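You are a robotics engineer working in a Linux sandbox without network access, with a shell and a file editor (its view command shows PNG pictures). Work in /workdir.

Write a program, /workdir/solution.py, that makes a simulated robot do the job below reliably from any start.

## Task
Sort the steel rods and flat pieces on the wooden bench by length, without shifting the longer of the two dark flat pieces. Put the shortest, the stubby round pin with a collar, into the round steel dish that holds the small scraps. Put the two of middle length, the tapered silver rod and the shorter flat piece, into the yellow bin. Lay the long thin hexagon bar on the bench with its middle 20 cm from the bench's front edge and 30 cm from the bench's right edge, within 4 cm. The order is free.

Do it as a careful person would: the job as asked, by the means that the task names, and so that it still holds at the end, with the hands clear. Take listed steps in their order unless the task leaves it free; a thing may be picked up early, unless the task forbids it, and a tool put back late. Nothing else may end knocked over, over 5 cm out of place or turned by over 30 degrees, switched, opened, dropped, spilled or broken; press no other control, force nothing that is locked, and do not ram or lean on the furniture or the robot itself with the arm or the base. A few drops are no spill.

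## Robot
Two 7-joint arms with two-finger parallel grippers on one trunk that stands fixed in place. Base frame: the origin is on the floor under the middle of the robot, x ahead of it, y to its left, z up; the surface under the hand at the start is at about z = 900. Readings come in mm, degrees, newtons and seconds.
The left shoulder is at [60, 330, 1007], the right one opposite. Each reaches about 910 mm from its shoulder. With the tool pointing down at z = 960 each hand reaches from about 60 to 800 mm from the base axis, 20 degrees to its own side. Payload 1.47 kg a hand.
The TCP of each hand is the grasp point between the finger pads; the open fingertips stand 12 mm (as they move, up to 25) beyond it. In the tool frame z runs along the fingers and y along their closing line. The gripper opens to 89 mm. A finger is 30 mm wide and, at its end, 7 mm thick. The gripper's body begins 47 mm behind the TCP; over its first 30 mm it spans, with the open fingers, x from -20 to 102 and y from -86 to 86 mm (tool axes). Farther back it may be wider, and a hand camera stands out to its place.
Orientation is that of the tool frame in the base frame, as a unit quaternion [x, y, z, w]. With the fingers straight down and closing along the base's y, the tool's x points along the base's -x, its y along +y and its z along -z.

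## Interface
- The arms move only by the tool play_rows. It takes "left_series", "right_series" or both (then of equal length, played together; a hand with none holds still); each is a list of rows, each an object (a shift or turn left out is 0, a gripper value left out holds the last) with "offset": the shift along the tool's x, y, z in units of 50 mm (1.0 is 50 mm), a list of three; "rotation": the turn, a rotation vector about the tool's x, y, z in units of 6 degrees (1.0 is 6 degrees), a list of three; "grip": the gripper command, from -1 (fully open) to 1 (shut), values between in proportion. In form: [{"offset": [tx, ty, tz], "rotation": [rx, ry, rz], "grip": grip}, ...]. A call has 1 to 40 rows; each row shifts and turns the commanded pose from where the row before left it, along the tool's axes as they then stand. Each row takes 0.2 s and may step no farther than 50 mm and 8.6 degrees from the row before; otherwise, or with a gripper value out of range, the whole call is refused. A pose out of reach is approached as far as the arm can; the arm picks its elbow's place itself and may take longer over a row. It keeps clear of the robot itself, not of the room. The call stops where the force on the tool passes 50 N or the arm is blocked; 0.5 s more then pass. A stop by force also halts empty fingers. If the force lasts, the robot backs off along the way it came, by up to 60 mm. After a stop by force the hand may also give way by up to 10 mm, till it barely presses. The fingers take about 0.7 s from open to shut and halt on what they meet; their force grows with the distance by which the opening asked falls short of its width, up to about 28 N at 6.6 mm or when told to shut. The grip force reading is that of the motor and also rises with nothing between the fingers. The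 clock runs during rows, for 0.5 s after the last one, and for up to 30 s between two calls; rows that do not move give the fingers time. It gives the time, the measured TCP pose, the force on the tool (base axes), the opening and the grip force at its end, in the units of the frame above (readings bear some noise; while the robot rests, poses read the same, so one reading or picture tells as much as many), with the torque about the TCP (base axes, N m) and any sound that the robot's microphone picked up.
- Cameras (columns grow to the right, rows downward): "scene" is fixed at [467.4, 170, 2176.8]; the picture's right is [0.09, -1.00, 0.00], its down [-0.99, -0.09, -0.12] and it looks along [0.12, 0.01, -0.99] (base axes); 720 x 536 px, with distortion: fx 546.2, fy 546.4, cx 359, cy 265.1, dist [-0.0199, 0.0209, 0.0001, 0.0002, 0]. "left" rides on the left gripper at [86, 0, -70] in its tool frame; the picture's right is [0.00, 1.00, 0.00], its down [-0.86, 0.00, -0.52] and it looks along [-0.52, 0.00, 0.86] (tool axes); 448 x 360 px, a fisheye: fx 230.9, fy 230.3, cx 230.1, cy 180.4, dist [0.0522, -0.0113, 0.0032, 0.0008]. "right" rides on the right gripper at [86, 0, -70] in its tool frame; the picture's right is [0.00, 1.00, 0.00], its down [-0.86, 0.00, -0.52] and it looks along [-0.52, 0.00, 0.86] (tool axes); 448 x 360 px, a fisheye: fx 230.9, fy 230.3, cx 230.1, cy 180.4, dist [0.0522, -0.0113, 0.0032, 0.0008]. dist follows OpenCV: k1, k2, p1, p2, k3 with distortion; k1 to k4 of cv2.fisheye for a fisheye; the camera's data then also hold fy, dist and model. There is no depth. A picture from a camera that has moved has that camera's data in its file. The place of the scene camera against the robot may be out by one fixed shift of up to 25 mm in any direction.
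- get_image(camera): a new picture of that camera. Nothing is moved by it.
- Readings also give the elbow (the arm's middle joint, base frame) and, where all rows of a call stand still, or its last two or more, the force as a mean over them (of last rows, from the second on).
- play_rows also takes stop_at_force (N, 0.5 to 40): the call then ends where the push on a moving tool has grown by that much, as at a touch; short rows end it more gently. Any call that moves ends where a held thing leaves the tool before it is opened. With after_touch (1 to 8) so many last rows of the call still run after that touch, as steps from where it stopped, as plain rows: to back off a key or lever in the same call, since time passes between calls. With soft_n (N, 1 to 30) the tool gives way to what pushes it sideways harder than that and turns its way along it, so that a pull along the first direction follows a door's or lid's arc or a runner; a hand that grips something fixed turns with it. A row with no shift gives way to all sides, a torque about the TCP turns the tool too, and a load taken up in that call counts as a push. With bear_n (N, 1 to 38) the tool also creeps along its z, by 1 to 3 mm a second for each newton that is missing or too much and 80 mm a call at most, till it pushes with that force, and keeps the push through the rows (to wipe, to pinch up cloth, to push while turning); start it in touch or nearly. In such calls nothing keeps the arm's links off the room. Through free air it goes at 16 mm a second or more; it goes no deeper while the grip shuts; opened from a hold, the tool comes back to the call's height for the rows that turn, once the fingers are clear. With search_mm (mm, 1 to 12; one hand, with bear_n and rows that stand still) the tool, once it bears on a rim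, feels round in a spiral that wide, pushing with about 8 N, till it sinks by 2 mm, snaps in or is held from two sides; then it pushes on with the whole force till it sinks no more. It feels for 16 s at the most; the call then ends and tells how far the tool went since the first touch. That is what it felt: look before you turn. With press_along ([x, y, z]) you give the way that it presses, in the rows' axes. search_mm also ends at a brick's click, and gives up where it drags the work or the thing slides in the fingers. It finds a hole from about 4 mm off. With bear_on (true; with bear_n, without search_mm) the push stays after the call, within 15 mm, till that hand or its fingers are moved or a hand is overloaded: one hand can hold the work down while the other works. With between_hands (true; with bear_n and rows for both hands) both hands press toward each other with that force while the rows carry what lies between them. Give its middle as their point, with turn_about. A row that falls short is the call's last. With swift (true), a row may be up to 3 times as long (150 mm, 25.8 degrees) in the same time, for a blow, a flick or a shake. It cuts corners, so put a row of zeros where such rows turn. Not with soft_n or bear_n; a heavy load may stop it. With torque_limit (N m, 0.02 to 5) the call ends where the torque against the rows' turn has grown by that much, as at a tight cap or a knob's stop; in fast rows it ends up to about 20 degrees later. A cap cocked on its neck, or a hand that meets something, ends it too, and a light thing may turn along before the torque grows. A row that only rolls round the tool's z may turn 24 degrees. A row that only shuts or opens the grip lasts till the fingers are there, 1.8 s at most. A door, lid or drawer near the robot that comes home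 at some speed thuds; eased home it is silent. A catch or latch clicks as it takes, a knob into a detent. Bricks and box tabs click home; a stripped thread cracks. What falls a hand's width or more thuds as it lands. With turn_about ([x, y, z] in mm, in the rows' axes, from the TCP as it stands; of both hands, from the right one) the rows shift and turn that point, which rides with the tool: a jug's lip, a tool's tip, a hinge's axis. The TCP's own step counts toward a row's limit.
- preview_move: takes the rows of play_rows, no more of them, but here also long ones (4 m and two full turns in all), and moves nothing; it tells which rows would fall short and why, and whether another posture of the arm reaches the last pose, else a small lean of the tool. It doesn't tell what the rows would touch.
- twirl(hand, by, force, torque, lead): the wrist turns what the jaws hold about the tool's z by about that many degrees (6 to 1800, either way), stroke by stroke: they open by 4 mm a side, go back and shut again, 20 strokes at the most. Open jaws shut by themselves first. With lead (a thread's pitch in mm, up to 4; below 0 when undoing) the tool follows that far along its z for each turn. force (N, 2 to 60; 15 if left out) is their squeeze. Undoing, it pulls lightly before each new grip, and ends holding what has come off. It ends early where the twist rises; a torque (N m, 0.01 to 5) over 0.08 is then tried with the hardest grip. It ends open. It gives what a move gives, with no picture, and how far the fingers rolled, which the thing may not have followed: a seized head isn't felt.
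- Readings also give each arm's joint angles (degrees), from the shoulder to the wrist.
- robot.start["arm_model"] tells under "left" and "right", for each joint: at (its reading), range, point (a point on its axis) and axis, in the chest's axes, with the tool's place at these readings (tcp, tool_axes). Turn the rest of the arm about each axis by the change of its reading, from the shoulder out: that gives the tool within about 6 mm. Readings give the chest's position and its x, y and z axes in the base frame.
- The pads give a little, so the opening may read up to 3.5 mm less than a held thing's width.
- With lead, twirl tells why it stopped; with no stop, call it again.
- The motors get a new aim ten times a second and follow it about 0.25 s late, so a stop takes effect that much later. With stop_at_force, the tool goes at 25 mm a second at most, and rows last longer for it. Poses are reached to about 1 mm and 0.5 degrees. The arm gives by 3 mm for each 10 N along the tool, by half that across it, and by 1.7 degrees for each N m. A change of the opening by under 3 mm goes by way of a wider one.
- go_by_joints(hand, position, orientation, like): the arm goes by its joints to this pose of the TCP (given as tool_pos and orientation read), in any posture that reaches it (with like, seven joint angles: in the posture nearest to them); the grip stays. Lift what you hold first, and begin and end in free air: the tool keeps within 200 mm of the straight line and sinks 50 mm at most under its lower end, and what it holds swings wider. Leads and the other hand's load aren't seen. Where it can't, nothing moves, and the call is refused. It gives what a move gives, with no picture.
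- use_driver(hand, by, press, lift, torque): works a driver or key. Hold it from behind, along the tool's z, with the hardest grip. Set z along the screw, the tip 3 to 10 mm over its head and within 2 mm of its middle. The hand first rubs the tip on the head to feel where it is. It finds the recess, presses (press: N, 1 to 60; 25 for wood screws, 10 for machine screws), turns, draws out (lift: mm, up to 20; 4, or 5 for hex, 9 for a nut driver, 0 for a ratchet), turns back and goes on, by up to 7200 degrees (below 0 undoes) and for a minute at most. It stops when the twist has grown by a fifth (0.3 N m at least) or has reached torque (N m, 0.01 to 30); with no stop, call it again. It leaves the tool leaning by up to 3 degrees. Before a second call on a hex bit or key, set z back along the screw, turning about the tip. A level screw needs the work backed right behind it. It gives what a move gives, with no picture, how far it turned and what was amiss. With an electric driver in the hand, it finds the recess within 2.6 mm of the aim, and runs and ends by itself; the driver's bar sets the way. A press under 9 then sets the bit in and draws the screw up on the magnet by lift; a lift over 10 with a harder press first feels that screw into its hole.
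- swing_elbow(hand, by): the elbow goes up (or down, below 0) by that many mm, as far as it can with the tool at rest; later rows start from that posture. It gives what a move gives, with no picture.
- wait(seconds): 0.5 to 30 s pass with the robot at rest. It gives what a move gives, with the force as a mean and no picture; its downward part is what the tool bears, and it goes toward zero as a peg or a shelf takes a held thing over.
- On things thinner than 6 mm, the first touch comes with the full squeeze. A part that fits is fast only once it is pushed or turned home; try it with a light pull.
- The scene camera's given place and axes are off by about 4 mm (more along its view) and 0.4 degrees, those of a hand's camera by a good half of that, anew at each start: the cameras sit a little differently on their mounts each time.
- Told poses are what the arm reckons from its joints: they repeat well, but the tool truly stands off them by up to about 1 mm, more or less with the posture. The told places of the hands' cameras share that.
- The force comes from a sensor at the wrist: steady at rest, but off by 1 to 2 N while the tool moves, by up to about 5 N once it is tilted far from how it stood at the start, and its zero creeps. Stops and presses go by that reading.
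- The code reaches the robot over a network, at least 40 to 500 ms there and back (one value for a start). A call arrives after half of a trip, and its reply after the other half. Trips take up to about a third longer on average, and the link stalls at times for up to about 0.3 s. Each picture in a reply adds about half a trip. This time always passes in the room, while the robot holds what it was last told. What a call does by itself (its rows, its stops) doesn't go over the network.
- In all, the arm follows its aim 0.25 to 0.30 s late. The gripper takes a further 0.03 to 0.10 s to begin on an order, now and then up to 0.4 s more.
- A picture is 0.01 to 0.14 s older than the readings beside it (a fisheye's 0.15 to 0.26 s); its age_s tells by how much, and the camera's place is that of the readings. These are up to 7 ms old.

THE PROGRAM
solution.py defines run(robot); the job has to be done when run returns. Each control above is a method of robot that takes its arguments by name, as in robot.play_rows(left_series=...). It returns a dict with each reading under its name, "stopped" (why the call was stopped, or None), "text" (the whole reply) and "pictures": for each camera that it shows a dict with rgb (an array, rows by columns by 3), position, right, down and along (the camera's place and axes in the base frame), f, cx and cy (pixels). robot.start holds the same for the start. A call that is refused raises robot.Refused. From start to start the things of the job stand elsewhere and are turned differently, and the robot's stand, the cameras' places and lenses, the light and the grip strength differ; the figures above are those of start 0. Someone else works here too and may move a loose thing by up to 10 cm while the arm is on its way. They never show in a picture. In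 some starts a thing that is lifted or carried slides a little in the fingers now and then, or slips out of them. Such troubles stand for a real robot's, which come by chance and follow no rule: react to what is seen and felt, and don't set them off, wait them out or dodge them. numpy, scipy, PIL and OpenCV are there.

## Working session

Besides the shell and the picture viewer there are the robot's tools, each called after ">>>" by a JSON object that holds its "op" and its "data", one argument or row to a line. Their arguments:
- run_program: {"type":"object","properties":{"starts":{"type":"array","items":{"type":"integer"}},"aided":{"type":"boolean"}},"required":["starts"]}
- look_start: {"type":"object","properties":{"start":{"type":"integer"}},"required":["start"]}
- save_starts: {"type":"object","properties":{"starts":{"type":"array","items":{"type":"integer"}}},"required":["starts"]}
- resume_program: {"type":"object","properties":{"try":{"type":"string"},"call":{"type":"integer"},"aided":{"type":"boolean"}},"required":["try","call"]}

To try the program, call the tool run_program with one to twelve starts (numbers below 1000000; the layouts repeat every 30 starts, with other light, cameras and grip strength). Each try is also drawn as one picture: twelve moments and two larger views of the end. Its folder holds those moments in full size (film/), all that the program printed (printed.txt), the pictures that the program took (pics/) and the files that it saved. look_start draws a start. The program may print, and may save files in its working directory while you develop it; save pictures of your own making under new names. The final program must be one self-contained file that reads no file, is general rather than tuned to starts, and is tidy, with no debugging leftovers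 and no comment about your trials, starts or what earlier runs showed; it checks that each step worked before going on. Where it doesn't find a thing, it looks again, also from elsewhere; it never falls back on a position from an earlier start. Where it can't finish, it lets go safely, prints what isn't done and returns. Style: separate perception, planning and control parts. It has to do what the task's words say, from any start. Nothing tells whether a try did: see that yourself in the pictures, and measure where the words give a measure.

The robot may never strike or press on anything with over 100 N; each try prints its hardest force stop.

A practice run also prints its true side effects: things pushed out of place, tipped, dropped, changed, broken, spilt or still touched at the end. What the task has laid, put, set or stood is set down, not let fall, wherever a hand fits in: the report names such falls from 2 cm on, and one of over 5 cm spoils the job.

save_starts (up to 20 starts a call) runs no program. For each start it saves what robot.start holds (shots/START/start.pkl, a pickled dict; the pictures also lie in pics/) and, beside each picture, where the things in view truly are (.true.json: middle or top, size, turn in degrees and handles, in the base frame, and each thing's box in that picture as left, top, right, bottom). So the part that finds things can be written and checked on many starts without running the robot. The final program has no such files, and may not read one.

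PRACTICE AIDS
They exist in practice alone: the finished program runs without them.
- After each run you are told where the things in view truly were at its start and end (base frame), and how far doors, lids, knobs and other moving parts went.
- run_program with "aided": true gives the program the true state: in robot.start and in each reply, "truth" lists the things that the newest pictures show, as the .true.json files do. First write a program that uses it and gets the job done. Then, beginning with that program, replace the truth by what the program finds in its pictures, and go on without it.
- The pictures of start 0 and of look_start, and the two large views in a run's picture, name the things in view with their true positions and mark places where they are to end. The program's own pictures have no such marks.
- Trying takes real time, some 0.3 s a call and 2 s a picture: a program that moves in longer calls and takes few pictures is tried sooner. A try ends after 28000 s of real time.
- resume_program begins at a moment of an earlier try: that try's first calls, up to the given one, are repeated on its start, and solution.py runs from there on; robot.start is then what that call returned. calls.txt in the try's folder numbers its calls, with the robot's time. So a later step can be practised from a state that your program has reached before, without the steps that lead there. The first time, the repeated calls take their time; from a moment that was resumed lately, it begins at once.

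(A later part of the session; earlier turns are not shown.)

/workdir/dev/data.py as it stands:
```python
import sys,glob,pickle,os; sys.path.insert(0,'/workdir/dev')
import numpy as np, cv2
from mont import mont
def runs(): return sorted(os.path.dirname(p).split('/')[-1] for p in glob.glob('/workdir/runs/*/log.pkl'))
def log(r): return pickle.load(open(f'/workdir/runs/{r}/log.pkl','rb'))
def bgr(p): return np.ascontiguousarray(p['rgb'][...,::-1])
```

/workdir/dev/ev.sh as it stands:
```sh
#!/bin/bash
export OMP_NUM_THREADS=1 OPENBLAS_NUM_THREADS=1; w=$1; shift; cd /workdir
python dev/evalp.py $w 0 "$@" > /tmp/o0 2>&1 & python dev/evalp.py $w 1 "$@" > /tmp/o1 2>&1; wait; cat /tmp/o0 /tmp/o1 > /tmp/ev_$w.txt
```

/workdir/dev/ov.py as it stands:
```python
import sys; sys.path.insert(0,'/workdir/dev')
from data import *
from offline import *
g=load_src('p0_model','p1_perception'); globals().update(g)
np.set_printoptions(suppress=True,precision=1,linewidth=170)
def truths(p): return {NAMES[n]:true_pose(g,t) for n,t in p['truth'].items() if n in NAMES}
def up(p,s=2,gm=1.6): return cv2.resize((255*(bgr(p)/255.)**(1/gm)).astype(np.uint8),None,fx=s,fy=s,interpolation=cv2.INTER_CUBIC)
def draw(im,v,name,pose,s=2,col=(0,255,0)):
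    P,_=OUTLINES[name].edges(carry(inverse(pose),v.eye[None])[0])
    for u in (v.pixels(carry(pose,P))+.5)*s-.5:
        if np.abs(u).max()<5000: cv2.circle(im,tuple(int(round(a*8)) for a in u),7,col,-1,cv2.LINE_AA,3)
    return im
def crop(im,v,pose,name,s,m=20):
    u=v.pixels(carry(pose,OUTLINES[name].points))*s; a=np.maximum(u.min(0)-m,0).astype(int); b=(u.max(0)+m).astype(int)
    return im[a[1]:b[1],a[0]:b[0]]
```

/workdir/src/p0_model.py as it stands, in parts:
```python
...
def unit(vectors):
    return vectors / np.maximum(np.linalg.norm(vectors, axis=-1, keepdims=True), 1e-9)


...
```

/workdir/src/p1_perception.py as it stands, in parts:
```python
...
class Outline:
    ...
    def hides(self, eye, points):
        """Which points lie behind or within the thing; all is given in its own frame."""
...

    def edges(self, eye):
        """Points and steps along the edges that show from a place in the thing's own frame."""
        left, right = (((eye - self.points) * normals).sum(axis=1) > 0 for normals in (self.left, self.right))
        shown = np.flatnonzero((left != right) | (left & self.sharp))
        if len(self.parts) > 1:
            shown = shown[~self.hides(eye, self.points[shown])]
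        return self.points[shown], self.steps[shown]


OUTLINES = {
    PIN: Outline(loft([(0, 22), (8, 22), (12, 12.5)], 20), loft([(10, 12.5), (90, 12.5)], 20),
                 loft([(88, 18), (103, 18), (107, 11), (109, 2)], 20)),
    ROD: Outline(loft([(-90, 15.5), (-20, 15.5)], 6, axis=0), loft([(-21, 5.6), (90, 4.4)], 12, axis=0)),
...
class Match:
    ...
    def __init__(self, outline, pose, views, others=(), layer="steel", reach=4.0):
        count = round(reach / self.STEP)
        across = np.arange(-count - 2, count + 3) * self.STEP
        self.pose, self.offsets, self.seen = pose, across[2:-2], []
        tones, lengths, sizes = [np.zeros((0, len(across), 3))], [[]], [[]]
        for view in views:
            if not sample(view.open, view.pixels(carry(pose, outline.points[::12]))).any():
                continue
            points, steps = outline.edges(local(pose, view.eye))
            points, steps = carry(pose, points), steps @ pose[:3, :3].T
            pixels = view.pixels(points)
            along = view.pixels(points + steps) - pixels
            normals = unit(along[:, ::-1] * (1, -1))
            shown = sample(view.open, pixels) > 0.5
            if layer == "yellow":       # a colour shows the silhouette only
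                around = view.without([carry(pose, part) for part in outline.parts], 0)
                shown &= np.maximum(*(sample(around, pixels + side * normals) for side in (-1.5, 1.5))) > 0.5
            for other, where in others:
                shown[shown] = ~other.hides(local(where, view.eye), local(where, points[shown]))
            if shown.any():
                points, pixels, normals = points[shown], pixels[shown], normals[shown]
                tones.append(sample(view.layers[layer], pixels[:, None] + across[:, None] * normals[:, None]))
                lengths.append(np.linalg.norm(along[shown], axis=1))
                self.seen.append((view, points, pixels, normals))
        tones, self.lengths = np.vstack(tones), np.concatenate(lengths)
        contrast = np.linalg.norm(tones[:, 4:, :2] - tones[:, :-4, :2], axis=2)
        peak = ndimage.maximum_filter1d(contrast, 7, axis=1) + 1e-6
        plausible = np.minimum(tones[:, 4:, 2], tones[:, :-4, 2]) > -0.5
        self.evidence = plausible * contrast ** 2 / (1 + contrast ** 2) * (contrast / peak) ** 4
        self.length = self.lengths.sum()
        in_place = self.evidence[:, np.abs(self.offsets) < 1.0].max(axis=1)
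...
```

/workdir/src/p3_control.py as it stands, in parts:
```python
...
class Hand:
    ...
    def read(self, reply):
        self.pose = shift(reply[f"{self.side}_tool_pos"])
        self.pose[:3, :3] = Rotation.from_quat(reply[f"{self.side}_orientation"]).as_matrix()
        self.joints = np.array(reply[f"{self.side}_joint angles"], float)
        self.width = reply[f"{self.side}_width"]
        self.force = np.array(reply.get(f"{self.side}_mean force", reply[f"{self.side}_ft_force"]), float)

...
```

View /workdir/v/fit.png

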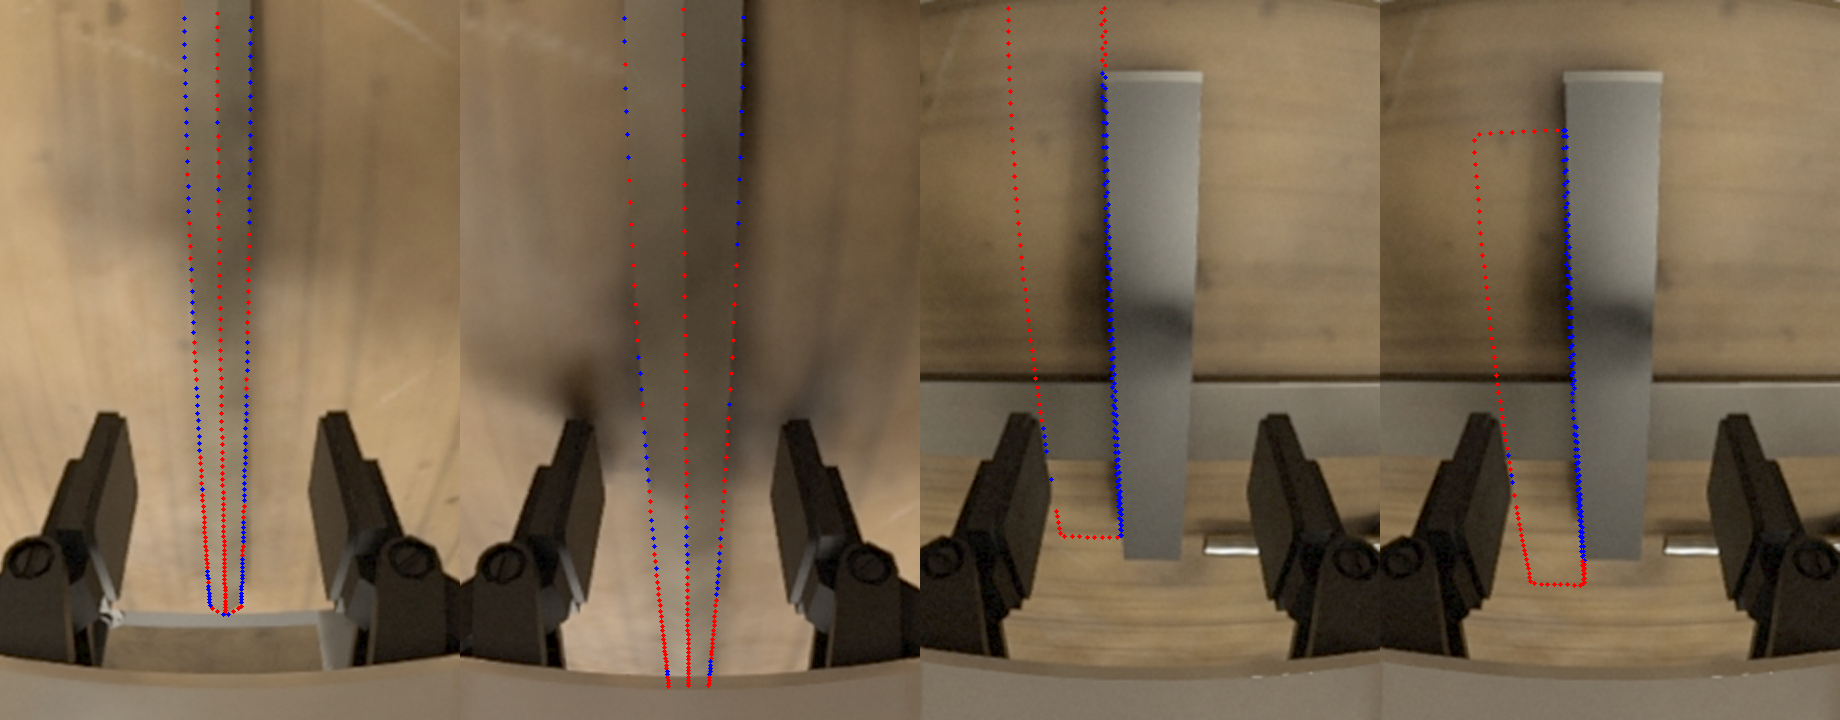

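```bash
cd /workdir; python - <<'EOF'
p='src/p1_perception.py'; s=open(p).read()
def rep(a,b):
    global s
    assert s.count(a)==1,(s.count(a),a); s=s.replace(a,b)
def span(a,b,new):
    global s
    i=s.index(a); j=s.index(b,i); s=s[:i]+new+s[j:]
span("    def edges(self, eye):","\n\nOUTLINES =",'''    def edges(self, eye):
        """Points, steps and weights of the edges that show from a place in the thing's own frame.
        A crease counts less than a silhouette."""
        left, right = ((unit(eye - self.points) * normals).sum(axis=1) for normals in (self.left, self.right))
        weights = np.where(left * right < 0, 1.0, self.sharp * np.clip(np.minimum(left, right), 0, 0.4))
        shown = np.flatnonzero(weights)
        if len(self.parts) > 1:
            shown = shown[~self.hides(eye, self.points[shown])]
        return self.points[shown], self.steps[shown], weights[shown]
''')
rep("points, steps = outline.edges(","points, steps, weights = outline.edges(")
rep("lengths.append(np.linalg.norm(along[shown], axis=1))","lengths.append(weights[shown] * np.linalg.norm(along[shown], axis=1))")
rep("tones, lengths, sizes = [np.zeros((0, len(across), 3))], [[]], [[]]","tones, lengths = [np.zeros((0, len(across), 3))], [[]]")
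open(p,'w').write(s)
p='dev/ov.py'; s=open(p).read(); s=s.replace("P,_=","P,_,_="); open(p,'w').write(s)
EOF
dev/ev.sh r 006 007 008; grep -c . /tmp/ev_r.txt; grep BAD /tmp/ev_r.txt | grep -v "007_start[15] .*collared\|008_start9 .*collared" | cut -c1-140; for n in collared shorter tapered hexagon; do grep "confirm $n.*True" /tmp/ev_r.txt | sed 's/.*sup //' | cut -d' ' -f1 | sort | head -8 | xargs; done;  dev/ev.sh c 006 007 008; grep -c wrong /tmp/ev_c.txt; grep BAD /tmp/ev_c.txt; (dev/ev.sh s 006 007 008 >/dev/null 2>&1 &)
```

```text
257
007_start2 21 search 1.0s moved 0 yellow bi sup 0.90 len 554 merit 275 rival 278 err [-1.3  8.1 -0.9] 0.8 BAD
007_start2 24 confirm hexagon b False sup 0.49 len 824 err [-70.3   0.3   0.1] 0.2 BAD
007_start4 20 confirm tapered r True sup 0.76 len 749 err [-2.3 -4.8  0.1] 0.1 BAD
007_start6 10 confirm shorter f True sup 0.81 len 720 err [ 0.7 -4.2  0.9] 0.3 BAD
008_start12 25 confirm hexagon b False sup 0.44 len 798 err [68.6  0.1 -0.2] 0.0 BAD
008_start14 17 confirm tapered r True sup 0.57 len 695 err [-2.6 -3.4 -0.2] 0.3 BAD
008_start14 27 confirm hexagon b False sup 0.48 len 812 err [54.8  0.3 -0.2] 0.0 BAD
008_start11 24 confirm hexagon b False sup 0.49 len 786 err [13.8 -0.1 -0.2] 0.3 BAD
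008_start13 21 search 0.9s moved 0 yellow bi sup 0.83 len 582 merit 250 rival 238 err [-1.  -7.  -0.5] 0.0 BAD
008_start8 27 confirm hexagon b False sup 0.49 len 802 err [-26.2   1.2  -0. ] 0.5 BAD
008_start8 30 confirm hexagon b False sup 0.47 len 797 err [54.8  0.1 -0. ] 0.4 BAD
0.51 0.54 0.54 0.55 0.56 0.60 0.60 0.60
0.74 0.81 0.81 0.81 0.81 0.82 0.83 0.84
0.55 0.57 0.62 0.65 0.65 0.67 0.69 0.69
0.48 0.49 0.49 0.50 0.50 0.50 0.51 0.51
930
007_start2 10 wrong shorter f True sup 0.49 len 166 off 95 BAD
007_start6 10 wrong shorter f True sup 0.53 len 180 off 95 BAD
008_start10 6 wrong shorter f True sup 0.64 len 170 off 95 BAD
008_start14 10 wrong shorter f True sup 0.60 len 158 off 95 BAD
008_start11 10 wrong shorter f True sup 0.57 len 191 off 95 BAD
008_start13 10 wrong shorter f True sup 0.50 len 182 off 95 BAD
008_start8 10 wrong shorter f True sup 0.55 len 182 off 95 BAD
```

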